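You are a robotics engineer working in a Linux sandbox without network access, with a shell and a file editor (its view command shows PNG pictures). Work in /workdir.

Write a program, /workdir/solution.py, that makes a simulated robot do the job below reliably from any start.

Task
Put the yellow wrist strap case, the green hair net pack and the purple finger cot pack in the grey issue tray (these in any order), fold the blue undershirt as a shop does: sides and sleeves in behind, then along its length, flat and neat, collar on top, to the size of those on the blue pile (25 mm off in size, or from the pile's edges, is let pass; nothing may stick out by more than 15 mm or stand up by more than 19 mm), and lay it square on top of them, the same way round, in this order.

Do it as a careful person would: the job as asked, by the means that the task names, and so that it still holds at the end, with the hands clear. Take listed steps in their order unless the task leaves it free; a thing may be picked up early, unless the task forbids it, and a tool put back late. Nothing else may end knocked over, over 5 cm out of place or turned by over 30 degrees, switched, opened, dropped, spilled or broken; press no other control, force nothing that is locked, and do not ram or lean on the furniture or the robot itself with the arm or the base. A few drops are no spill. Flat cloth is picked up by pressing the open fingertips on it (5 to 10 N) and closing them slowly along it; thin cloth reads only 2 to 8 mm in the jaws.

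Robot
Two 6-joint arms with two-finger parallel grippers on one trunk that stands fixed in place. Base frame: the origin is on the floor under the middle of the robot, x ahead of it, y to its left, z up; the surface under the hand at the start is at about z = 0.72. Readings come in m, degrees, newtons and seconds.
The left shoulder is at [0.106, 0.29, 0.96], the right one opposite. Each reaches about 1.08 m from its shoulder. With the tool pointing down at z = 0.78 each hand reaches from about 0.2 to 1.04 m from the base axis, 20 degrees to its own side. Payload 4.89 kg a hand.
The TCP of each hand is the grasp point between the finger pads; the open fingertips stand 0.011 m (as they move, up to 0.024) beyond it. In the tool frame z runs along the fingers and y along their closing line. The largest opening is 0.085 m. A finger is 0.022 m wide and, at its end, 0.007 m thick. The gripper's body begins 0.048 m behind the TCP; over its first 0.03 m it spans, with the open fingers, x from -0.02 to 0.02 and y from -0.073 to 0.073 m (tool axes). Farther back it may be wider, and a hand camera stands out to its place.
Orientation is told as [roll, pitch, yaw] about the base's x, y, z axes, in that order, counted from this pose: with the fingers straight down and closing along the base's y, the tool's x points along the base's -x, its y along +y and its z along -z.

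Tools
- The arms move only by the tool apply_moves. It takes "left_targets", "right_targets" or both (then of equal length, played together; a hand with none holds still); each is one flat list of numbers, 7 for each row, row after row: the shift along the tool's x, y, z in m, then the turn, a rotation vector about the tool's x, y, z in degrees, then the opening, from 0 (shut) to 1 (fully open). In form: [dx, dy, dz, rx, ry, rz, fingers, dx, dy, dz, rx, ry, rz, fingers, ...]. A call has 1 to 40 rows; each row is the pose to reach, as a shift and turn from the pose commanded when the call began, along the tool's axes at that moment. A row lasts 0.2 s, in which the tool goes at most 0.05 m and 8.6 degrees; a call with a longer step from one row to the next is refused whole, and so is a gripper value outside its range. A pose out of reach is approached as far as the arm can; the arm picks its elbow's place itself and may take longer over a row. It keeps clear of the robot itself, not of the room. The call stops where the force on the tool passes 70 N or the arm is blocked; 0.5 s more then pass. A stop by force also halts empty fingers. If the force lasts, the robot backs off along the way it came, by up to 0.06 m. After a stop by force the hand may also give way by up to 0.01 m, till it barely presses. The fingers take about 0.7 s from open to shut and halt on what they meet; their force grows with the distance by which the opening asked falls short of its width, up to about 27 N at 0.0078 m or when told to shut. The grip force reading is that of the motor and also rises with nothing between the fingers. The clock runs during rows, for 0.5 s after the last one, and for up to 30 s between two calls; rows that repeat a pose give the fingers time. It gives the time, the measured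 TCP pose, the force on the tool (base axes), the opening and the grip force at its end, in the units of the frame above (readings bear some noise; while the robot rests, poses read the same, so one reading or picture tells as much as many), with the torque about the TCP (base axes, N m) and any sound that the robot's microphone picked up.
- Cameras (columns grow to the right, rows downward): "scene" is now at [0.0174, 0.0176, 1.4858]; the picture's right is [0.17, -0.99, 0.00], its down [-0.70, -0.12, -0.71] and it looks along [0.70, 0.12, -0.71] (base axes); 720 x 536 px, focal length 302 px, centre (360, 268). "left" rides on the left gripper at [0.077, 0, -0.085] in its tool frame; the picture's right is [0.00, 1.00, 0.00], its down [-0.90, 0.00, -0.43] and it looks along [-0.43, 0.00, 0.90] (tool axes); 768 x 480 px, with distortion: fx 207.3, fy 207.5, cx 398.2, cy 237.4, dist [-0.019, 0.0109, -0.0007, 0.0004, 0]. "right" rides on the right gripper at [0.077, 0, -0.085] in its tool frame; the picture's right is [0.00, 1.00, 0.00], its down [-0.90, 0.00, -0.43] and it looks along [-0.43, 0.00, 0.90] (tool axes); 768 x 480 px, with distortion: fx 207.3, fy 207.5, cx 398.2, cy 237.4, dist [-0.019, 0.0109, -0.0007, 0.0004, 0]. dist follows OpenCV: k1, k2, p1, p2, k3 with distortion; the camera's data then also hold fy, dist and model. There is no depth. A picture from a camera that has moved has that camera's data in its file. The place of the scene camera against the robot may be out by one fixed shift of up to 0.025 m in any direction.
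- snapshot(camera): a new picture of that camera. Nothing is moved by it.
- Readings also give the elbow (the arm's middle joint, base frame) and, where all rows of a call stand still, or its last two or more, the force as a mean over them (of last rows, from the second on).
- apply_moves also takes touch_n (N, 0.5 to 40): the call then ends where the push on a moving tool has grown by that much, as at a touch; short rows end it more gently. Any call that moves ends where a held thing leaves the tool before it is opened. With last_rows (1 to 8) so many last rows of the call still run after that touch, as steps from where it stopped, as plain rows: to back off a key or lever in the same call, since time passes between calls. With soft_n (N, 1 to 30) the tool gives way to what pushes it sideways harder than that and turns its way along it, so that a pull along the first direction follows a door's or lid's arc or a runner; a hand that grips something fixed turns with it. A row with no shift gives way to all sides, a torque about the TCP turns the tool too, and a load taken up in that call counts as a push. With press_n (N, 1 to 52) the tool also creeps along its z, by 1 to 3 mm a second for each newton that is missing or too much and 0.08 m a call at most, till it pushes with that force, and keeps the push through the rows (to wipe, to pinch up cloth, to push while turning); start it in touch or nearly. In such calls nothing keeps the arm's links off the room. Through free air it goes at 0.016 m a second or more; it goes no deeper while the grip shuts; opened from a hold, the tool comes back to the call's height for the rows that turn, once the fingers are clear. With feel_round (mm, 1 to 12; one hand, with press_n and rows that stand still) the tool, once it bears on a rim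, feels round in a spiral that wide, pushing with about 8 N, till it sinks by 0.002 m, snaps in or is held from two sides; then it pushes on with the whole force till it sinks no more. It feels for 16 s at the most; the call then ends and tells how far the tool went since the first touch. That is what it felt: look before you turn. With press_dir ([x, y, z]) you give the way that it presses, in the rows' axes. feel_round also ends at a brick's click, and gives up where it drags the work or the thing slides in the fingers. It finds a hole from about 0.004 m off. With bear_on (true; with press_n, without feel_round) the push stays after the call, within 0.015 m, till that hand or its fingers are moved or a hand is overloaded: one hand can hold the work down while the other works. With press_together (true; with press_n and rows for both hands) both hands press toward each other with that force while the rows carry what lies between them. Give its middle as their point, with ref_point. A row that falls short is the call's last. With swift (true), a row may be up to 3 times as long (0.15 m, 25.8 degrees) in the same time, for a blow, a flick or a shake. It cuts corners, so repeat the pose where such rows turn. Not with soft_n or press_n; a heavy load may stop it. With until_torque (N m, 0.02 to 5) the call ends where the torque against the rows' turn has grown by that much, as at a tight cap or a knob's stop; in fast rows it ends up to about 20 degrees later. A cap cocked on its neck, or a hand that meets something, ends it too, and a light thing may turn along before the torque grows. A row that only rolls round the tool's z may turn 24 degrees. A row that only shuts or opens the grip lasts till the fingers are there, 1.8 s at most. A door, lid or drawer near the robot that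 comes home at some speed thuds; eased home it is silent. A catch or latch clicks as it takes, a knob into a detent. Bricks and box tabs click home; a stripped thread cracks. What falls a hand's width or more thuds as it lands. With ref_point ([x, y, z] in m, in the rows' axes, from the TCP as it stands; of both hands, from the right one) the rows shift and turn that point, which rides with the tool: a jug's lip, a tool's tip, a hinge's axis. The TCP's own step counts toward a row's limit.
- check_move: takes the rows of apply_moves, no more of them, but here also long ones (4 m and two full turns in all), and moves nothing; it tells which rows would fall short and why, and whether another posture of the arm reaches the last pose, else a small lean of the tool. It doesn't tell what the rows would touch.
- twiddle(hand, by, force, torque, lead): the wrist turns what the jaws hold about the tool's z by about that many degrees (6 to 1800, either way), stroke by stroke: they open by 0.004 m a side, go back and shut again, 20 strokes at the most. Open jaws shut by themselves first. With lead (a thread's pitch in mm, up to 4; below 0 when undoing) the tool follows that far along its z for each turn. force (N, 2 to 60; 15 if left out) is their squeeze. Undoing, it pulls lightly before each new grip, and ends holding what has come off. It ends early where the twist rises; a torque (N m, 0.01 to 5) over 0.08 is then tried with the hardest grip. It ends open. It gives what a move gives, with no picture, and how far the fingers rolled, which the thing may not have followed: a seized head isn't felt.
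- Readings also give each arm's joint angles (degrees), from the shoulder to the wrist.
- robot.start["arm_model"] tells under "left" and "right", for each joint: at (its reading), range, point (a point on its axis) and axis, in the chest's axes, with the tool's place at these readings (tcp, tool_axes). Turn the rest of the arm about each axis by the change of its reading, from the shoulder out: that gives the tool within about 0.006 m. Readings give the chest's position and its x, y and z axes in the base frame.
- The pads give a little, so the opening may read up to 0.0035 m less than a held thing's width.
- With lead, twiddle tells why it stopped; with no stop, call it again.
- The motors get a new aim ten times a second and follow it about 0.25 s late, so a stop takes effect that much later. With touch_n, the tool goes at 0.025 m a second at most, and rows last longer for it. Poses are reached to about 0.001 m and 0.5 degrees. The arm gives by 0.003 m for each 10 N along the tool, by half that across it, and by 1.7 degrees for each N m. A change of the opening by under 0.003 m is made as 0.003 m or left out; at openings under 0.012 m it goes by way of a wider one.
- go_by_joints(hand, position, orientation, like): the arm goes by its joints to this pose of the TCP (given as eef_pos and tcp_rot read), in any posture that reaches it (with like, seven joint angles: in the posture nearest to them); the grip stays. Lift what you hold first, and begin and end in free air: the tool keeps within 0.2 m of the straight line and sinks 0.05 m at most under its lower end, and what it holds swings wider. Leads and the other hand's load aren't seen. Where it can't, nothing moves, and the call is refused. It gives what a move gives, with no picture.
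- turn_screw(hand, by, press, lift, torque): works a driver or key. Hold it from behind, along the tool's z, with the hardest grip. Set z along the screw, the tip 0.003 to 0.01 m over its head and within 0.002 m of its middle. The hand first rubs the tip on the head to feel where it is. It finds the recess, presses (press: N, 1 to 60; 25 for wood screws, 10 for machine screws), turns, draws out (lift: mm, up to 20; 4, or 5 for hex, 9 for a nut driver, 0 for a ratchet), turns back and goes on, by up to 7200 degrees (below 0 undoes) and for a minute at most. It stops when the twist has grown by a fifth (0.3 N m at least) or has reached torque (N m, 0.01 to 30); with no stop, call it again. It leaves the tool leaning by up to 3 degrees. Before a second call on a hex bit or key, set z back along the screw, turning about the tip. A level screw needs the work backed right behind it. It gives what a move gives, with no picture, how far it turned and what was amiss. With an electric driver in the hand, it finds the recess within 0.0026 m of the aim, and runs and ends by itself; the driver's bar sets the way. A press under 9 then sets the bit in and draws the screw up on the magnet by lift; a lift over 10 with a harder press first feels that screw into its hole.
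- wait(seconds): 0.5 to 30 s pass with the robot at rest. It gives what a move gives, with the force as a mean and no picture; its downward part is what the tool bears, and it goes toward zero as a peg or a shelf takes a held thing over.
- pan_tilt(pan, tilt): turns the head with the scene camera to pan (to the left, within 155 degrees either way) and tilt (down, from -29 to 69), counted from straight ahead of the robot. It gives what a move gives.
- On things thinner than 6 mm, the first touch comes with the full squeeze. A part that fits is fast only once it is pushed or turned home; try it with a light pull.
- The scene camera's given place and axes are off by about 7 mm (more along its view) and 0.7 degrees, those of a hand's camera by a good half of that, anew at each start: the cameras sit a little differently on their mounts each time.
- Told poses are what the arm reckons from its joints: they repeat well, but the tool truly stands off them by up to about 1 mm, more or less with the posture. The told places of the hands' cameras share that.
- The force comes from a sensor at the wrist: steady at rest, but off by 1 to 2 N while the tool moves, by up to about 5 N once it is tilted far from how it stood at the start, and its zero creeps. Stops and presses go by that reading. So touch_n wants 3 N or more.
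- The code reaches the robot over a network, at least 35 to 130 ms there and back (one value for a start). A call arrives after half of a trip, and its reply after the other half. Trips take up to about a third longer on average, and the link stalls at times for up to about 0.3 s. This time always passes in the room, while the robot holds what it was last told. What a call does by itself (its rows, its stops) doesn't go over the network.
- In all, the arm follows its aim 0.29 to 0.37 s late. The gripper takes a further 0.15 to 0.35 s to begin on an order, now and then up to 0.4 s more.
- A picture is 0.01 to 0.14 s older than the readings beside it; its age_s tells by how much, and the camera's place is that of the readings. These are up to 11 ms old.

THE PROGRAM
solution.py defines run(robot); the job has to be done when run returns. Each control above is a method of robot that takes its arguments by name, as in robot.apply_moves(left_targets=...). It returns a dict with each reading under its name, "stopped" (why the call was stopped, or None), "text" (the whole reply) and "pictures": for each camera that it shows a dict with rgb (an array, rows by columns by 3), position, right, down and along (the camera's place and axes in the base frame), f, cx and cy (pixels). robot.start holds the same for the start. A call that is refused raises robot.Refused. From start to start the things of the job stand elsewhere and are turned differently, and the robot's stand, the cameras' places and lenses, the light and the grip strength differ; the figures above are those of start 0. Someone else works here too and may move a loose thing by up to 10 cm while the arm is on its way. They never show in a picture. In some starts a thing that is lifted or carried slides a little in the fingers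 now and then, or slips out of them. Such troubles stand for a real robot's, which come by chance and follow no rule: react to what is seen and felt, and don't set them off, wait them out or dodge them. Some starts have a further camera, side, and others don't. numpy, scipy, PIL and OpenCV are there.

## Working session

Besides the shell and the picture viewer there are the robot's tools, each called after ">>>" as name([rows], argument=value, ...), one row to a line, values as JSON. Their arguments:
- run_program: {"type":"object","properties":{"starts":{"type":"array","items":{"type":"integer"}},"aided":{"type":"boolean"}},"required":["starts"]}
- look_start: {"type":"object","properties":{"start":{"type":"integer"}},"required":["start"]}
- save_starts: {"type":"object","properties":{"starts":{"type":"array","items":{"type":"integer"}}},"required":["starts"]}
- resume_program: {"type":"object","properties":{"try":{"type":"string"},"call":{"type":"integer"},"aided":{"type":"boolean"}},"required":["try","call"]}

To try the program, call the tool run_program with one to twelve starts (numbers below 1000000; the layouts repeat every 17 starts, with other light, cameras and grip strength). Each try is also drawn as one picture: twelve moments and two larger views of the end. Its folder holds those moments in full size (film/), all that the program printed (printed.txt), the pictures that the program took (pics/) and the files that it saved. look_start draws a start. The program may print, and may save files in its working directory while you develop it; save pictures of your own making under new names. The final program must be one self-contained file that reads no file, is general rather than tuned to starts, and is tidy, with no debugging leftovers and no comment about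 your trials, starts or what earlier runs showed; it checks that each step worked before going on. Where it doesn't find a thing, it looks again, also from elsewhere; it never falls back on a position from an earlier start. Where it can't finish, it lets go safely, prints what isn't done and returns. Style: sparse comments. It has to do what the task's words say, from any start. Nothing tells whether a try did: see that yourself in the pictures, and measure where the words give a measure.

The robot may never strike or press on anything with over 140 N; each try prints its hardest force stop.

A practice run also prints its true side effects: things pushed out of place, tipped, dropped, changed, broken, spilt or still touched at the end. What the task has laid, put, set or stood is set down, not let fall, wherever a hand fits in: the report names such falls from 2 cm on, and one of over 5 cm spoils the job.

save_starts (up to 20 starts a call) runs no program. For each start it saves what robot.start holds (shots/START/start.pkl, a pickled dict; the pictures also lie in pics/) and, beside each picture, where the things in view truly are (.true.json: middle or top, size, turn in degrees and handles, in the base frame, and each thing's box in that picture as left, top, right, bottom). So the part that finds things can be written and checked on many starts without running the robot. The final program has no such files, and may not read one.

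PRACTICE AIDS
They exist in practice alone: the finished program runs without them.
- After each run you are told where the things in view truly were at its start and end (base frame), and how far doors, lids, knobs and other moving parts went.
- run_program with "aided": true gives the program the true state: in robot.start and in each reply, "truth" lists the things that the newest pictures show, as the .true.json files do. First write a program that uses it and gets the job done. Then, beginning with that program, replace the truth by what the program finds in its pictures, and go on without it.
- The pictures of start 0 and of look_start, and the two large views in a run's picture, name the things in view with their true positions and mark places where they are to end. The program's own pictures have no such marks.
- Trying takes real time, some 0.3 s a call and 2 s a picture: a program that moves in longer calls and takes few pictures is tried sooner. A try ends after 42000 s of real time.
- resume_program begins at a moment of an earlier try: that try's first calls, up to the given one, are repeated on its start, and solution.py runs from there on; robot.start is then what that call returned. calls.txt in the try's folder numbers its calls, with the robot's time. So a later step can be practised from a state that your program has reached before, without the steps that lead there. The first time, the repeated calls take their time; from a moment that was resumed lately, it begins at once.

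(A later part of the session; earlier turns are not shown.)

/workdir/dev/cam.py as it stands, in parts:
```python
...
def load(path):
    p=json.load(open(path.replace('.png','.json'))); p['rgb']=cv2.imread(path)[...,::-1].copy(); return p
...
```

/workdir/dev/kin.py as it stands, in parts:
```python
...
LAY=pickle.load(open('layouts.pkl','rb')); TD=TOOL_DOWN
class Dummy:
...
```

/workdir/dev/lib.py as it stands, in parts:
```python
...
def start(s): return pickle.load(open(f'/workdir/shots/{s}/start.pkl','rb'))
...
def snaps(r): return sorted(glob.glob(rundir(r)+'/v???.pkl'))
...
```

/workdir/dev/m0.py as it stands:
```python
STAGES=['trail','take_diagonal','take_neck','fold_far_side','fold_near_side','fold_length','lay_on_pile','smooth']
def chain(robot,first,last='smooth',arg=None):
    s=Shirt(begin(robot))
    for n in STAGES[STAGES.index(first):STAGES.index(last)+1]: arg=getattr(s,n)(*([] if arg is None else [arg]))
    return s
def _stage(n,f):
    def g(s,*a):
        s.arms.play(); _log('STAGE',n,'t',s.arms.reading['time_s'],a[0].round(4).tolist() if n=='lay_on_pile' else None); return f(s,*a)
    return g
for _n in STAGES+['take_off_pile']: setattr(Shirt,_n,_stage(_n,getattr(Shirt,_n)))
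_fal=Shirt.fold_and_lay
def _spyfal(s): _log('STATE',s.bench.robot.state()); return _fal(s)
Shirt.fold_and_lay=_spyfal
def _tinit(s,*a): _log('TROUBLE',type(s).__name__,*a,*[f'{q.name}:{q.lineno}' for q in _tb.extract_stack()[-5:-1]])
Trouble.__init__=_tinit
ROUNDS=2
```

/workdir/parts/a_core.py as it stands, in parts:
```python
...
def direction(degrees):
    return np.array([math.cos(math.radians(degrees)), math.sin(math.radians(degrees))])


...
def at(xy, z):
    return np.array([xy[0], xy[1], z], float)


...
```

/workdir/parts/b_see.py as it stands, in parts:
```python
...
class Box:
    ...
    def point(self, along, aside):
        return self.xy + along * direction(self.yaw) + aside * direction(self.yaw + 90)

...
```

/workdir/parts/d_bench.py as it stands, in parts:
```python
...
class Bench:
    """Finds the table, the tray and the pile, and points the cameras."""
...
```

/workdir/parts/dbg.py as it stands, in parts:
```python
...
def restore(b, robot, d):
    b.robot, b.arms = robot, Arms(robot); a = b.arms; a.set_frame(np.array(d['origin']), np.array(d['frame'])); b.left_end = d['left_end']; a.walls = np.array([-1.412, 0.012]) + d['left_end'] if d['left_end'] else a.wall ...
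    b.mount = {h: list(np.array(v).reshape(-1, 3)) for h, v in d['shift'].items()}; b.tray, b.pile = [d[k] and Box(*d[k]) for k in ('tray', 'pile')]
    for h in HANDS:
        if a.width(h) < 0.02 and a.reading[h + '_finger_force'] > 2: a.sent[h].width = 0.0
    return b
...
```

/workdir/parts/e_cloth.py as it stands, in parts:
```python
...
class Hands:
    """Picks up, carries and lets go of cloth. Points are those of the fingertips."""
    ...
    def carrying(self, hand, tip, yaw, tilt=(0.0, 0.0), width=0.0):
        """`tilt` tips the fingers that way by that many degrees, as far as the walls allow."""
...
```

View /workdir/v/a.png

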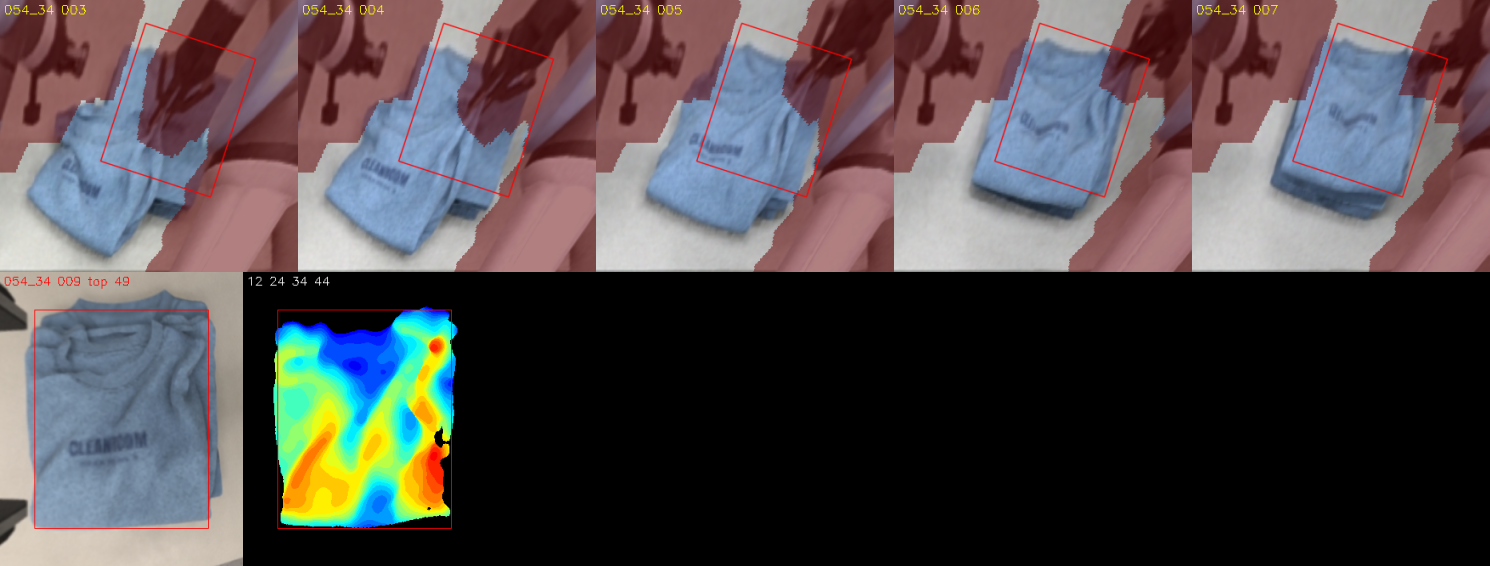

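```bash
cd /workdir/dev; cat > sho.py <<'E'
from kin import *
for s in range(17):
    d=LAY[s]; b=restore(Bench.__new__(Bench),Dummy(start(s)),d); a=b.arms; H=Hands(a); p=b.pile; out=[]
    g=p.point(0.13,0.115)
    for ang in (-32,-50,-70,-90):
        out.append(next((round(k,2) for k in np.arange(0,0.6,0.01) if H.carrying('left',at(g-k*direction(p.yaw+ang)-0.03*direction(p.yaw+90),0.09),p.yaw+90)),None))
    lean=lambda q: q and round(math.degrees(math.acos(-q.axes[2,2])))
    print(s,'yaw %d'%p.yaw,'base',a.base['left'][:2].round(2),'short',*out,'lean near-left',lean(H.carrying('left',at(p.point(-0.14,0.11),0.08),p.yaw)),'mid-left',lean(H.carrying('left',at(p.point(0,0.125),0.06),p.yaw)),'right side',lean(H.carrying('right',at(p.point(0,-0.16),0.01),p.yaw+90)),'far',lean(H.carrying('right',at(p.point(0.2,0),0.01),p.yaw)))
E
python sho.py; python - <<'E'
from lib import *
for r in ('049_34','049_37','049_39','041_29','048_29'):
    out=[]
    for f in snaps(r):
        d=pickle.load(open(f,'rb')); t=[(q['centre'][:2],q['yaw']) for q in d['truth'] or [] if q['name'].startswith('folded') and q['centre'][2]>0.76]
        if t and (not out or out[-1][1]!=t): out.append((f[-7:-4],t))
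    print(r,out)
E
```

```text
0 yaw -19 base [-0.49  0.42] short 0.24 0.28 0.41 None lean near-left 45 mid-left None right side 0 far 30
1 yaw -1 base [-0.44  0.42] short 0.2 0.2 0.23 0.34 lean near-left 45 mid-left None right side 3 far 27
2 yaw -13 base [-0.5   0.42] short 0.13 0.14 0.18 0.43 lean near-left 12 mid-left 48 right side 0 far 15
3 yaw 0 base [-0.44  0.42] short 0.19 0.18 0.2 0.27 lean near-left 45 mid-left None right side 18 far 15
4 yaw -2 base [-0.4   0.42] short 0.11 0.11 0.13 0.17 lean near-left 21 mid-left 48 right side 15 far 0
049_34 [('006', [([0.889, -0.503], -108.0)]), ('050', [([0.916, -0.535], -105.0)])]
049_37 [('006', [([0.863, -0.551], -88.0)])]
049_39 [('001', [([0.754, -0.398], -96.0)])]
041_29 [('004', [([0.799, -0.564], -71.0)])]
048_29 [('001', [([0.799, -0.564], -71.0)]), ('003', [([0.803, -0.565], -70.0)])]Traceback (most recent call last):
  File "/workdir/dev/sho.py", line 8, in <module>
    print(s,'yaw %d'%p.yaw,'base',a.base['left'][:2].round(2),'short',*out,'lean near-left',lean(H.carrying('left',at(p.point(-0.14,0.11),0.08),p.yaw)),'mid-left',lean(H.carrying('left',at(p.point(0,0.125),0.06),p.yaw)),'right side',lean(H.carrying('right',at(p.point(0,-0.16),0.01),p.yaw+90)),'far',lean(H.carrying('right',at(p.point(0.2,0),0.01),p.yaw)))
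                                                                                            ~~~~^^^^^^^^^^^^^^^^^^^^^^^^^^^^^^^^^^^^^^^^^^^^^^^^^^^^^^^
  File "/workdir/dev/sho.py", line 7, in <lambda>
    lean=lambda q: q and round(math.degrees(math.acos(-q.axes[2,2])))
                                            ~~~~~~~~~^^^^^^^^^^^^^^
ValueError: math domain error
```

```bash
cd /workdir && wc -l parts/*.py dev/m*.py && cat mk.sh && cat parts/a_core.py
```

```text
  311 parts/a_core.py
  375 parts/b_see.py
  343 parts/d_bench.py
   65 parts/dbg.py
  223 parts/e_cloth.py
  342 parts/f_shirt.py
   53 parts/g_run.py
   16 dev/m0.py
    3 dev/m1.py
    6 dev/m2.py
   18 dev/mklay.py
   13 dev/mont.py
 1768 total
(cat parts/?_*.py parts/dbg.py; python dev/states.py; for n in "$@"; do cat dev/$n.py; done) > solution.py; python -m py_compile solution.py
import contextlib
import functools
import itertools
import math

import cv2
import numpy as np
from scipy import ndimage, optimize
from scipy.spatial import cKDTree
from scipy.spatial.distance import cdist
from scipy.spatial.transform import Rotation

HANDS = ("left", "right")
SIDE = {"left": 1, "right": -1}
OTHER = {"left": "right", "right": "left"}
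UP = np.array([0.0, 0.0, 1.0])
SPAN = np.array([-1.0, 1.0])
TOOL_DOWN = np.diag([-1.0, 1.0, -1.0])
CUBE = np.array([[x, y, z] for z in (1, -1) for x, y in ((-1, 1), (-1, -1), (1, -1), (1, 1))], float)
JAW = 0.085
TABLE_HEIGHT, TABLE_WIDTH, WALL_GAP = 0.72, 1.4, 0.012
UPPER_ARM, FOREARM, WRIST_OFFSET, WRIST_LINK, TOOL_LINK = 0.425, 0.392, 0.134, 0.1, 0.242


class Trouble(Exception):
    """A step did not work."""


class Missed(Trouble):
    """A grip found no cloth, so the shirt still lies as it did."""


class WrongEnd(Trouble):
    """The right hand holds a sleeve instead of the hem."""


# ---------------------------------------------------------------- geometry

def norm(v):
    return float(np.linalg.norm(v))


def unit(v):
    return np.asarray(v, float) / max(norm(v), 1e-9)


def heading(v):
    return math.degrees(math.atan2(v[1], v[0]))


def direction(degrees):
    return np.array([math.cos(math.radians(degrees)), math.sin(math.radians(degrees))])


def across(v):
    return np.array([-v[1], v[0]])


def wrap(angle, period=360.0):
    return (angle + period / 2) % period - period / 2


def at(xy, z):
    return np.array([xy[0], xy[1], z], float)


def turn(axis, degrees):
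    return Rotation.from_rotvec(unit(axis) * degrees, degrees=True).as_matrix()


def tool(yaw=0.0, lean=0.0):
    """Fingers down, then tipped by `lean` toward the heading `yaw`; the jaws close across it."""
    return turn(UP, yaw) @ turn([0, 1, 0], -lean) @ TOOL_DOWN


def tip_drop(axes, width):
    """How far the lowest point of the fingers lies under the TCP."""
    reach = 0.0245 - 0.057 + math.sqrt(0.057 ** 2 - (width / 2 - 0.005) ** 2)
    return reach * -axes[2, 2] + 0.011 * abs(axes[2, 0]) + width / 2 * abs(axes[2, 1])


# ---------------------------------------------------------------- arms

class Pose:
    def __init__(self, p, axes, width):
        self.p, self.axes, self.width = np.array(p, float), axes, width

    def but(self, p=None, axes=None, width=None, by=0.0):
        return Pose(np.add(self.p if p is None else p, by),
                    self.axes if axes is None else axes,
                    self.width if width is None else width)

    def yaw(self):
        x, y, _ = self.axes.T
        return heading([y[1] - x[0], -y[0] - x[1]])

    def turn_to(self, other):
        return Rotation.from_matrix(self.axes.T @ other.axes).as_rotvec(degrees=True)

    def toward(self, other, f, spin):
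        return Pose(self.p + (other.p - self.p) * f, self.axes @ turn(spin, norm(spin) * f),
                    self.width + (other.width - self.width) * f)

    def solids(self, slack=0.0):
        """The gripper as boxes, each given by its corners."""
        half, tip = self.width / 2, tip_drop(TOOL_DOWN, self.width)
        parts = (([0, half + 0.005, tip - 0.019], [0.0125, 0.007, 0.021]),
                 ([0, half + 0.011, tip - 0.027], [0.011, 0.008, 0.02]),
                 ([0, half + 0.018, tip - 0.056], [0.018, 0.017, 0.019]),
                 ([0, half * 0.7 + 0.022, tip - 0.08], [0.02, 0.03, 0.016]),
                 ([0, 0.015, -0.08], [0.034, 0.025, 0.012]))
        return [self.p + (np.multiply(middle, [1, side, 1]) + CUBE * np.add(size, slack)) @ self.axes.T
                for side in (1, -1) for middle, size in parts]


class Arms:
    """Queues rows for both hands, in the table's frame: x from its front edge, z from its top."""

    def __init__(self, robot):
        self.robot = robot
        self.reading = robot.start
        self.walls, self.obstacles = SPAN * math.inf, []
        self.clear()
        self.set_frame(UP * TABLE_HEIGHT, np.eye(3))

    def clear(self):
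        self.queue = {h: [] for h in HANDS}

    def set_frame(self, origin, frame):
        self.origin, self.frame = origin, frame
        chest = np.array(self.reading["chest position"])
        self.base = {h: self.local(chest + [0.06, 0.42 * SIDE[h], 0.0]) for h in HANDS}
        self.sent = {h: self.measured(h) for h in HANDS}

    def local(self, point):
        return (np.asarray(point) - self.origin) @ self.frame

    def measured(self, hand):
        axes = Rotation.from_euler("xyz", self.reading[hand + "_tcp_rot"], degrees=True).as_matrix()
        return Pose(self.local(self.reading[hand + "_eef_pos"]), self.frame.T @ axes @ TOOL_DOWN,
                    min(self.width(hand), JAW))

    def width(self, hand):
        return self.reading[hand + "_gripper_width"]

    def squeezes(self, hand):
        return self.reading[hand + "_finger_force"] > 4 and self.width(hand) > self.pose(hand).width + 0.0003

    def force(self, hand):
        return self.reading[hand + "_wrist_force"] @ self.frame

    def pose(self, hand):
        return self.queue[hand][-1] if self.queue[hand] else self.sent[hand]

    def bearing(self, hand, xy):
        """Heading of the arm's plane when the hand stands over xy."""
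        v = np.asarray(xy)[:2] - self.base[hand][:2]
        return heading(v) + SIDE[hand] * math.degrees(math.asin(min(1.0, WRIST_OFFSET / norm(v))))

    def links(self, hand, p, axes, slack=1.0):
        """The arm's joints from the shoulder to the TCP, or None if the pose is out of reach."""
        base, side, z = self.base[hand], SIDE[hand], axes[:, 2]
        wrist = p - TOOL_LINK * z
        if norm((wrist - base)[:2]) < 0.2:
            return None
        out = at(direction(self.bearing(hand, wrist)), 0)
        pitch = at(across(out), 0)
        if abs(z @ pitch) > 0.94:
            return None
        link = unit(np.cross(z, pitch))
        knuckle = wrist - WRIST_LINK * link
        r, h = (knuckle - base) @ out, knuckle[2] - base[2]
        cos = (r * r + h * h - UPPER_ARM ** 2 - FOREARM ** 2) / (2 * UPPER_ARM * FOREARM)
        if not -0.88 - 0.03 * slack < cos < 0.975 + 0.024 * slack:
            return None
        bend = math.acos(cos)
        lift = math.atan2(r, h) - math.atan2(FOREARM * math.sin(bend), UPPER_ARM + FOREARM * cos)
        nod = math.degrees(lift + bend + math.atan2(link[2], link @ out))
        if not (-1.6 < lift < 1.9 and -60 < nod < 268 + 6 * slack and axes[:, 0] @ link < 0.985):
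            return None
        elbow = base + UPPER_ARM * (out * math.sin(lift) + UP * math.cos(lift))
        inward = -side * WRIST_OFFSET * pitch
        return np.array([base, base + inward, elbow + inward, elbow, knuckle - inward, knuckle, wrist, p])

    def roll(self, hand, pose):
        z = pose.axes[:, 2]
        link = np.cross(z, at(direction(self.bearing(hand, pose.p - TOOL_LINK * z) + 90), 0))
        return heading([-pose.axes[:, 0] @ link, pose.axes[:, 1] @ link])

    def reaches(self, hand, pose):
        if self.links(hand, pose.p, pose.axes, 0.0) is None:
            return False
        balls = self.balls(hand, pose)
        return self.wall_gap(balls) > 0.016 and (balls[:80, 2] - balls[:80, 3]).min() > 0

    def overlap(self, pose, steepness=10.0):
        """How far the gripper would have to rise to clear the obstacles, whose sides count as slopes."""
        points = np.vstack(pose.solids())
        return max([(box.height - steepness * (box.outside(points) - 0.015).clip(0) - points[:, 2]).max()
                    for box in self.obstacles] + [-1.0])

    def wall_gap(self, balls):
        return ((self.walls - balls[:, 1:2]) * SPAN - balls[:, 3:]).min()

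    def balls(self, hand, pose):
        """The arm as a chain of balls (x, y, z, radius), or None if the pose is out of reach."""
        links = self.links(hand, pose.p, pose.axes)
        if links is None:
            return None
        base, shoulder, upper, elbow, fore, knuckle, wrist, _ = links
        beyond = lambda a, b: a + 0.028 * unit(a - b)
        on_tool = lambda *v: pose.p + pose.axes @ v
        half = 0.035 + pose.width / 5
        starts, ends, radii = map(np.array, zip(
            (base, beyond(shoulder, base), 0.06), (shoulder, upper, 0.058), (beyond(upper, elbow), elbow, 0.06),
            (elbow, fore, 0.042), (beyond(fore, knuckle), knuckle, 0.042), (beyond(knuckle, wrist), wrist, 0.042),
            (on_tool(0, 0, -0.27), on_tool(0, 0, -0.1), 0.042),
            (on_tool(0.04, 0, -0.12), on_tool(0.08, 0, -0.095), 0.022),
            (on_tool(0, -half, -0.075), on_tool(0, half, -0.075), 0.024),
            (on_tool(0, 0, -0.05), on_tool(0, 0, 0.01), 0.015)))
        return np.c_[np.linspace(starts, ends, 10, axis=1).reshape(-1, 3), np.repeat(radii, 10)]

    def gap(self, poses, walls=True):
        """Free space between the arms and to the walls; negative also if a pose is out of reach."""
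        a, b = (self.balls(h, poses[h]) for h in HANDS)
        if a is None or b is None:
            return -1.0
        between = (cdist(a[:, :3], b[:, :3]) - a[:, 3:] - b[:, 3]).min()
        return min(between, self.wall_gap(a), self.wall_gap(b)) if walls else between

    def go(self, goals, speed=0.5, rows=1):
        """Queues straight moves that begin and end together."""
        if len(goals) > 1:
            self.level()
        spins = {}
        for hand, goal in goals.items():
            start = self.pose(hand)
            spins[hand] = start.turn_to(goal)
            if abs(self.roll(hand, goal) - self.roll(hand, start) - spins[hand][2]) > 180:
                spins[hand] -= 360 * unit(spins[hand])
            rows = max(rows, math.ceil(norm(goal.p - start.p) / (0.2 * speed)),
                       math.ceil(norm(spins[hand]) / (8.4 if speed < 0.25 else 20)))
        for hand, goal in goals.items():
            start = self.pose(hand)
            self.queue[hand] += [start.toward(goal, (i + 1) / rows, spins[hand]) for i in range(rows)]

    def move(self, hand, p=None, axes=None, width=None, by=0.0, speed=0.5, rows=1):
        self.go({hand: self.pose(hand).but(p, axes, width, by)}, speed, rows)

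    def clearance(self):
        """The least gap between the arms over the queued rows."""
        return min((self.gap({h: (self.queue[h][row:] + [self.pose(h)])[0] for h in HANDS})
                    for row in range(max(map(len, self.queue.values())))), default=1.0)

    def travel(self, goals, speed=0.6):
        """Queues a way through free air on which the arms keep apart."""
        self.level()
        before, best = self.queue, (-math.inf, None)
        singly = [{h: goal} for h, goal in goals.items()]
        upright = {}
        for hand, goal in goals.items():
            middle = (self.pose(hand).p + goal.p) / 2
            out = (middle - self.base[hand])[:2]
            middle = at(self.base[hand][:2] + unit(out) * np.clip(norm(out), 0.5, 0.75), max(middle[2], 0.2))
            upright[hand] = Pose(middle, tool(self.bearing(hand, middle)), goal.width)
        for way in ([goals], singly, singly[::-1], [upright, goals], [upright] + singly, [upright] + singly[::-1]):
            self.queue = {h: list(rows) for h, rows in before.items()}
            for leg in way:
                self.go(leg, speed)
                self.level()
            best = max(best, (self.clearance(), self.queue), key=lambda b: b[0])
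            if best[0] > min(0.03, self.gap(self.sent), self.gap({h: self.pose(h) for h in HANDS})) - 0.002:
                break
        self.queue = best[1]

    def level(self, extra=0):
        count = max(map(len, self.queue.values())) + extra
        for hand in HANDS:
            self.queue[hand] += [self.pose(hand)] * (count - len(self.queue[hand]))

    def play(self, **options):
        """Runs the queued rows; gives the reason if they were stopped."""
        hands = [h for h in HANDS if self.queue[h]]
        self.level()
        clearance, queue = self.clearance(), self.queue
        self.clear()
        if clearance < min(0.006, self.gap(self.sent) - 0.002):
            raise Trouble("a move is out of reach or brings the arms too close together")
        for first in range(0, len(queue["left"]), 40):
            call, swift = dict(options), False
            for hand in hands:
                start, poses = self.sent[hand], queue[hand][first:first + 40]
                call[hand + "_targets"] = [
                    float(x) for q in poses
                    for x in (*(start.axes.T @ (q.p - start.p)), *start.turn_to(q), np.clip(q.width / JAW, 0, 1))]
                swift |= any(norm(b.p - a.p) > 0.0495 or norm(a.turn_to(b)) > 8.5
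                             for a, b in zip([start] + poses, poses))
            if swift:
                call["swift"] = True
            self.reading = self.robot.apply_moves(**call)
            stopped = self.reading["stopped"]
            for hand in hands:
                aim, real = queue[hand][first:first + 40][-1], self.measured(hand)
                if norm(aim.turn_to(real)) > 4:
                    aim = real.but(width=aim.width)
                elif stopped or "press_n" in options or norm(aim.p - real.p) > 0.02:
                    aim = aim.but(real.p)
                self.sent[hand] = aim
            if stopped:
                return stopped
        return None
```

```bash
cd /workdir && cat parts/e_cloth.py parts/g_run.py parts/dbg.py dev/m0.py dev/m1.py dev/m2.py
```

```text
# ---------------------------------------------------------------- handling cloth

PRESS, GIVE = 8.0, 0.0003
FINGERTIP = 0.024
EXTRA_TILTS = sorted(itertools.product(itertools.product((0, -12, 12, -26, 26), repeat=2), repeat=2), key=norm)


def retried(step):
    """Repeats a step whose grip finds no cloth."""
    def attempt(*args):
        for _ in range(2):
            with contextlib.suppress(Missed):
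                return step(*args)
        return step(*args)
    return attempt


class Hands:
    """Picks up, carries and lets go of cloth. Points are those of the fingertips."""

    def __init__(self, arms):
        self.arms = arms

    def tip(self, hand):
        pose = self.arms.pose(hand)
        return pose.p + FINGERTIP * pose.axes[:, 2]

    def span(self):
        return norm(self.tip("left") - self.tip("right"))

    def yaw(self, hand):
        return self.arms.pose(hand).yaw()

    def eased(self, hand, tip, axes, width):
        """The pose with the fingertips there that leans the least from these axes, or None."""
        outward = at(direction(self.arms.bearing(hand, tip)), 0)
        for lean in sorted(range(-48, 91, 3), key=abs):
            leaning = turn(np.cross(outward, UP), lean) @ axes
            pose = Pose(tip - FINGERTIP * leaning[:, 2], leaning, width)
            if leaning[2, 2] < tip[2] - 0.5 and all(self.arms.reaches(hand, pose.but(by=m * outward)) for m in SPAN * 0.012):
                return pose
        return None

    def carrying(self, hand, tip, yaw, tilt=(0.0, 0.0), width=0.0):
        """`tilt` tips the fingers that way by that many degrees, as far as the walls allow."""
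        for aside in (0, 15, 30, 45) if np.abs(self.arms.walls - tip[1]).min() < 0.4 else (0,):
            lean = np.add(tilt, [0, aside * SIDE[hand]])
            pose = self.eased(hand, np.array(tip), turn(at(-across(lean), 0), norm(lean)) @ tool(yaw), width)
            if pose:
                return pose
        return None

    def haul(self, goals, speed=0.24):
        """Queues straight moves, raised where they pass the tray or the pile."""
        arms = self.arms
        if None in goals.values():
            raise Trouble("the hands do not reach far enough to handle the shirt")
        arms.level()
        first = len(arms.queue["left"])
        arms.go(goals, speed)
        for hand in goals:
            arms.queue[hand][first:] = map(self.raised, arms.queue[hand][first:])

    def raised(self, pose):
        return pose.but(by=max(0.0, self.arms.overlap(pose, 1.5) + 0.004) * UP)

    def carry(self, left, right, speed=0.24, tilt=0.0, splay=0.0):
        """Moves both hands, their jaws square to the line between them, tipped forward and inward."""
        line, best = heading(np.subtract(right, left)), (-math.inf, {"left": None})

        @functools.cache
        def option(hand, extra):
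            tip, inward = left if hand == "left" else right, at(SIDE[hand] * direction(line), 0)
            attitude = (self.yaw(hand) + wrap(line - self.yaw(hand), 90),
                        np.broadcast_to(tilt, 2)[HANDS.index(hand)] * direction(line + 90) + splay * inward[:2] + extra)
            pose = self.carrying(hand, tip, *attitude)
            if pose and pose.axes[:, 2] @ inward > 0:
                pose = self.carrying(hand, tip + FINGERTIP * (pose.axes[:, 2] @ inward) * inward, *attitude)
            return pose and self.raised(pose)

        for extras in EXTRA_TILTS:
            poses = {h: option(h, extra) for h, extra in zip(HANDS, extras)}
            if all(poses.values()):
                best = max(best, (self.arms.gap(poses, False), poses), key=lambda b: b[0])
            if best[0] > 0.025:
                break
        self.haul(best[1], speed)

    def free(self, hand, pose):
        return self.arms.reaches(hand, pose.but(by=-0.01 * UP)) and self.arms.overlap(pose) < 0.008

    def touching(self, hand, xy, yaw, width, floor=0.0):
        for spin, lean in itertools.product((0, 25, -25, 50, -50, 90, -90), (0, 10, -10, 20, -20, 30, -30, 40, -40)):
            axes = tool(yaw + spin, lean)
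            pose = Pose(at(xy - 0.02 * axes[:2, 2], floor - 0.0005 + tip_drop(axes, width)), axes, width)
            if self.free(hand, pose) and self.arms.reaches(hand, pose.but(by=0.085 * UP)):
                return pose
        raise Trouble(f"the {hand} hand cannot get at the cloth at {np.round(xy, 2)}")

    def descend(self, poses):
        arms = self.arms
        arms.go({h: pose.but(by=0.008 * UP) for h, pose in poses.items()}, 0.16)
        arms.go(poses)

    def pinch(self, poses):
        """Presses the open fingertips on flat cloth and shuts them along it."""
        arms = self.arms
        arms.travel({h: pose.but(by=0.085 * UP) for h, pose in poses.items()})
        self.descend(poses)
        for _ in range(5):
            arms.play()
            missing = {h: PRESS - arms.force(h)[2] for h in poses}
            pressed = {h: arms.pose(h).but(by=-GIVE * missing[h] * UP) for h in poses}
            if max(missing.values()) < 3:
                break
            arms.go(pressed)
        for part in (0.8, 0.5, 0.0) if max(pose.width for pose in poses.values()) > 0.052 else (0.0,):
            for hand, pose in pressed.items():
                rise = tip_drop(pose.axes, pose.width * part) - tip_drop(pose.axes, pose.width)
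                arms.move(hand, pose.p + rise * UP, width=pose.width * part)
        self.check_grip(poses, poses)

    def scooping(self, hand, corner, headings, depth=0.04, thickness=0.005, floor=0.0):
        """Ways in which one fingertip stays on the cloth while the other sweeps its corner up against it."""
        ways = []
        for rank, inward in enumerate(headings):
            for lean in (0, 10, -10, 20, -20):
                poses = []
                for width in np.linspace(depth + 0.012, 0.7 * thickness, 5):
                    tilt = math.degrees(math.asin(min(thickness / width, 0.57)))
                    cos, sin = direction(tilt)
                    axes = turn(at(direction(inward - 90), 0), tilt) @ tool(wrap(inward + 90, 180), lean)
                    middle = at(corner + direction(inward) * (depth - width * cos / 2),
                                floor - 0.0015 + (0.007 + width / 2) * sin + 0.011 * abs(axes[2, 0]))
                    poses.append(Pose(middle - tip_drop(TOOL_DOWN, width) * axes[:, 2], axes, width))
                upright = self.carrying(hand, middle + 0.006 * UP, poses[0].yaw(), lean * direction(poses[0].yaw()))
                if upright and all(self.free(hand, pose) for pose in poses):
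                    poses[-1].width = 0.0
                    ways.append((abs(lean) + 12 * rank, [poses[0].but(by=0.07 * UP)] + poses + [upright]))
        if not ways:
            raise Trouble(f"the {hand} hand cannot get at the corner at {np.round(corner, 2)}")
        return ways

    def scoop(self, options):
        """One hand after the other scoops and stands upright again, in ways that leave room between the arms."""
        arms = self.arms

        def cost(choice):
            poses, gap = {h: arms.pose(h) for h in HANDS} | {h: way[0] for h, (_, way) in zip(options, choice)}, 0.03
            for hand, (_, way) in zip(options, choice):
                for poses[hand] in (way[0], *way[-2:]):
                    gap = min(gap, arms.gap(poses, False))
            return sum(rank for rank, _ in choice) - 2000 * gap

        ways = {h: way for h, (_, way) in zip(options, min(itertools.product(*options.values()), key=cost))}
        arms.travel({h: way[0] for h, way in ways.items()})
        for hand, way in ways.items():
            self.descend({hand: way[1]})
            arms.level(1)
            for pose in way[2:-1]:
                arms.go({hand: pose}, rows=2)
            self.check_grip([hand], ways)
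            arms.go({hand: way[-1]}, 0.2)
            arms.level()

    def holds(self, hand):
        return self.arms.pose(hand).width == 0 and self.arms.width(hand) >= 0.0008

    def check(self, hands=HANDS):
        """Runs what is queued, and makes sure that these hands hold cloth."""
        arms = self.arms
        stopped = arms.play()
        if max(map(arms.width, hands)) > 0.012:
            arms.level(2)
            arms.play()
        if stopped or not all(map(self.holds, hands)):
            raise Trouble("a move was stopped" if stopped else "the cloth is not in the jaws")

    def check_grip(self, hands, to_open):
        try:
            self.check(hands)
        except Trouble as trouble:
            self.release(to_open)
            raise Missed(trouble) from None

    def stretch(self, least, most):
        """Draws the hands apart till the cloth between them is taut; gives its length."""
        for _ in range(2):
            line = self.tip("left") - self.tip("right")
            self.check()
            step = unit(line) * (most - norm(line)) / 2
            self.arms.go({h: self.arms.pose(h).but(by=step * SIDE[h]) for h in HANDS}, 0.2)
            self.arms.play(touch_n=3)
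            if self.span() > least:
                return self.span()
        raise Trouble("the hands do not hold the shirt by its ends")

    def tension(self):
        return (self.arms.force("right") - self.arms.force("left")) @ unit(self.tip("left") - self.tip("right")) / 2

    def glide(self, ways, width, speed):
        """Shifts the fingertips; the hands keep their attitude where they can."""
        arms, tips = self.arms, {h: self.tip(h) + way for h, way in ways.items()}
        self.haul({h: self.eased(h, tip, arms.pose(h).axes, width) or self.carrying(h, tip, self.yaw(h), width=width)
                   for h, tip in tips.items()}, speed)

    def release(self, hands=HANDS):
        """Opens, draws the fingers out from under the cloth and lifts them."""
        arms = self.arms
        arms.level()
        arms.go({h: arms.pose(h).but(width=0.035) for h in hands})
        self.glide({h: at(-0.05 * arms.pose(h).axes[:, 2], 0.008) for h in hands}, 0.035, 0.15)
        self.glide({h: 0.075 * UP for h in hands}, 0.035, 0.24)
        arms.level()

    def wipe_off(self, hands, way):
        """Lets go of an edge and strokes it flat with the inner fingers."""
        arms = self.arms
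        arms.go({h: arms.pose(h).but(width=arms.width(h) + 0.01) for h in hands})
        self.glide({h: way for h in hands}, 0.028, 0.08)
        self.release(hands)


# ---------------------------------------------------------------- the job

class Job:
    def __init__(self, robot):
        self.robot, self.bench, self.packs = robot, Bench(robot), None

    def attempt(self, step, what):
        try:
            step()
            self.bench.arms.play()
            return True
        except (Trouble, self.robot.Refused) as trouble:
            print(f"Not done: {what} ({trouble}).")
            self.bench.arms.clear()
            return False

    def stow_packs(self):
        self.bench.find_table()
        self.bench.find_pile()
        self.packs = Packs(self.bench)
        self.packs.stow()

    def move_tray(self, place):
        if place and not self.packs.move_tray(place):
            raise Trouble("the tray does not follow the hand")
        self.withdraw()

    def withdraw(self):
        """Sets down what a hand still holds, and takes both hands away."""
        arms = self.bench.arms
        for hand in HANDS:
            if arms.squeezes(hand):
                arms.move(hand, at(arms.pose(hand).p, 0.03), speed=0.2)
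                arms.play(touch_n=4)
                arms.move(hand, width=arms.width(hand) + 0.01)
            arms.move(hand, by=max(0.0, 0.15 - arms.pose(hand).p[2]) * UP)
        arms.travel({hand: self.bench.resting(hand) for hand in HANDS})

    def do(self):
        if self.attempt(self.stow_packs, "the packs into the tray, and so the undershirt too"):
            self.attempt(lambda: self.move_tray(self.packs.parking()), "the tray out of the undershirt's way")
            shirt = Shirt(self.bench)
            if not self.attempt(shirt.fold_and_lay, "the undershirt folded and laid on the pile"):
                self.attempt(shirt.put_down, "the undershirt back on the table")
            self.attempt(lambda: self.move_tray(self.packs.home), "the tray back in its place")
        if self.bench.left_end:
            self.attempt(self.withdraw, "the hands back at rest")


def run(robot):
    Job(robot).do()


import time as _time, pickle as _pickle, traceback as _tb
def _log(*a): print(*a, file=open('log.txt', 'a'))
STRICT = True
class Spy:
    def __init__(s, robot):
        s.r = robot; s.start = robot.start; s.t0 = _time.time(); s.n = 0; s.shirt = None; s.things = {}; s.bench = None; s.Refused = robot.Refused; s.k = 0
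        s.note(robot.start); print('wall', _time.strftime('%H:%M:%S'))
    def note(s, r):
        for t in r.get('truth') or []:
            s.things[t['name']] = t
            if t['name'] == 'blue undershirt': s.shirt = t
    def keys(s): return s.bench.arms.local(s.shirt['own_corners'] + [s.shirt['neck']])
    def state(s):
        b = s.bench; a = b.arms; bx = lambda q: q and [*map(float, q.xy), float(q.yaw), float(q.length), float(q.width), float(q.height)]
        return dict(origin=a.origin.tolist(), frame=a.frame.tolist(), left_end=b.left_end and float(b.left_end), tray=bx(b.tray), pile=bx(b.pile), shift={h: np.array(v).tolist() for h, v in b.mount.items()})
    def __getattr__(s, name):
        def call(**kw):
            l = getattr(s.r, name)(**kw); s.note(l); a = s.bench.arms; s.n += name != 'snapshot'
            head = f"#{s.n} [{_time.time()-s.t0:.0f}s t={l.get('time_s')}]"
            if name == 'snapshot':
                s.k += 1; p = dict(l['pictures'][kw['camera']]); cv2.imwrite(f'v{s.k:03d}.png', np.array(p.pop('rgb'))[..., ::-1])
                _pickle.dump(dict(pic=p, name=kw['camera'], reading={k: v for k, v in a.reading.items() if k != 'pictures'}, truth=l.get('truth'), **s.state()), open(f'v{s.k:03d}.pkl', 'wb'))
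                t = [t for t in l.get('truth') or [] if t['name'] == 'blue undershirt']
                _log(f'  snap v{s.k:03d}', kw['camera'], *([np.round(s.keys(), 3).tolist(), 'top', t[0]['top_z']] if t else []), *[('pile', np.round(a.local(q['centre'])[:2], 3).tolist(), q['yaw']) for q in l.get('truth') or [] if q['name'].startswith('folded') and q['centre'][2] > 0.76])
            else:
                hs = [h for h in HANDS if h + '_targets' in kw]
                _log(head, name if name != 'apply_moves' else len(kw[hs[0] + '_targets']) // 7, *[f'{k}={v}' for k, v in kw.items() if 'targets' not in k and k != 'swift'],
                      *[f"|{h[0]} {np.round(a.local(l[h+'_eef_pos']),3).tolist()} F{np.round(l[h+'_wrist_force'] @ a.frame, 1).tolist()} w{l[h+'_gripper_width']}".replace(', ', ',') for h in hs], ('STOP ' + l['stopped'][10:70]) if l['stopped'] else '')
            if STRICT and l.get('stopped') and 'touch_n' not in kw and 'held thing' not in l['stopped']: raise RuntimeError(l['stopped'] + str([l[h + k] for h in HANDS for k in ('_joint angles', '_eef_pos', '_tcp_rot')]))
            return l
        return call
def restore(b, robot, d):
    b.robot, b.arms = robot, Arms(robot); a = b.arms; a.set_frame(np.array(d['origin']), np.array(d['frame'])); b.left_end = d['left_end']; a.walls = np.array([-1.412, 0.012]) + d['left_end'] if d['left_end'] else a.walls
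    b.mount = {h: list(np.array(v).reshape(-1, 3)) for h, v in d['shift'].items()}; b.tray, b.pile = [d[k] and Box(*d[k]) for k in ('tray', 'pile')]
    for h in HANDS:
        if a.width(h) < 0.02 and a.reading[h + '_finger_force'] > 2: a.sent[h].width = 0.0
    return b
def begin(robot, state=None):
    if robot.start['time_s'] > 1: state = STATES[min(STATES, key=lambda t: abs(t - robot.start['time_s']))]
    r = Spy(robot); r.bench = restore(Bench.__new__(Bench), r, state) if state else Bench(r); return r.bench
def logged(f):
    def run(robot):
        try: f(robot)
        except Exception: _log('FAIL', *[f'{q.name}:{q.lineno}' for q in _tb.extract_tb(__import__('sys').exc_info()[2])], _tb.format_exc().splitlines()[-1])
    return run
_play = Arms.play
def _spyplay(s, **kw):
    q = {h: list(s.queue[h]) or [s.sent[h]] for h in HANDS}
    try: return _play(s, **kw)
    except Trouble:
        n = max(map(len, q.values())); P = [{h: q[h][min(i, len(q[h]) - 1)] for h in HANDS} for i in range(n)]; G = [s.gap(p) for p in P]; i = int(np.argmin(G))
        _log('gaps', np.round(G, 2).tolist(), *[(h, np.round(p.p, 3), np.round(p.axes[:, 2], 2), s.links(h, p.p, p.axes) is not None, round(s.roll(h, p))) for h, p in P[i].items()]); raise
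Arms.play = _spyplay
_slide = Packs.slide
def _spyslide(s, *a):
    v = _slide(s, *a); _log('slide', v.round(4)); return v
Packs.slide = _spyslide
_survey = Shirt.survey
def _spysurvey(s):
    try: return _survey(s)
    finally: _log('SURVEY', s.bench.robot.k)
Shirt.survey = _spysurvey
def PEEK(s): pass
STAGES=['trail','take_diagonal','take_neck','fold_far_side','fold_near_side','fold_length','lay_on_pile','smooth']
def chain(robot,first,last='smooth',arg=None):
    s=Shirt(begin(robot))
    for n in STAGES[STAGES.index(first):STAGES.index(last)+1]: arg=getattr(s,n)(*([] if arg is None else [arg]))
    return s
def _stage(n,f):
    def g(s,*a):
        s.arms.play(); _log('STAGE',n,'t',s.arms.reading['time_s'],a[0].round(4).tolist() if n=='lay_on_pile' else None); return f(s,*a)
    return g
for _n in STAGES+['take_off_pile']: setattr(Shirt,_n,_stage(_n,getattr(Shirt,_n)))
_fal=Shirt.fold_and_lay
def _spyfal(s): _log('STATE',s.bench.robot.state()); return _fal(s)
Shirt.fold_and_lay=_spyfal
def _tinit(s,*a): _log('TROUBLE',type(s).__name__,*a,*[f'{q.name}:{q.lineno}' for q in _tb.extract_stack()[-5:-1]])
Trouble.__init__=_tinit
ROUNDS=2
@logged
def run(robot):
    r=Spy(robot); j=Job(r); r.bench=j.bench; j.do()
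def PEEK(s): s.arms.play(); s.bench.look('scene')
@logged
def run(robot):
    t=round(robot.start['time_s'])
    if t==241: chain(robot,'lay_on_pile','lay_on_pile',np.array([[0.0493, 0.1548], [0.3225, 0.1359]])).survey()
RUNS={'049_34':[240.6],'049_37':[225.6]}
```

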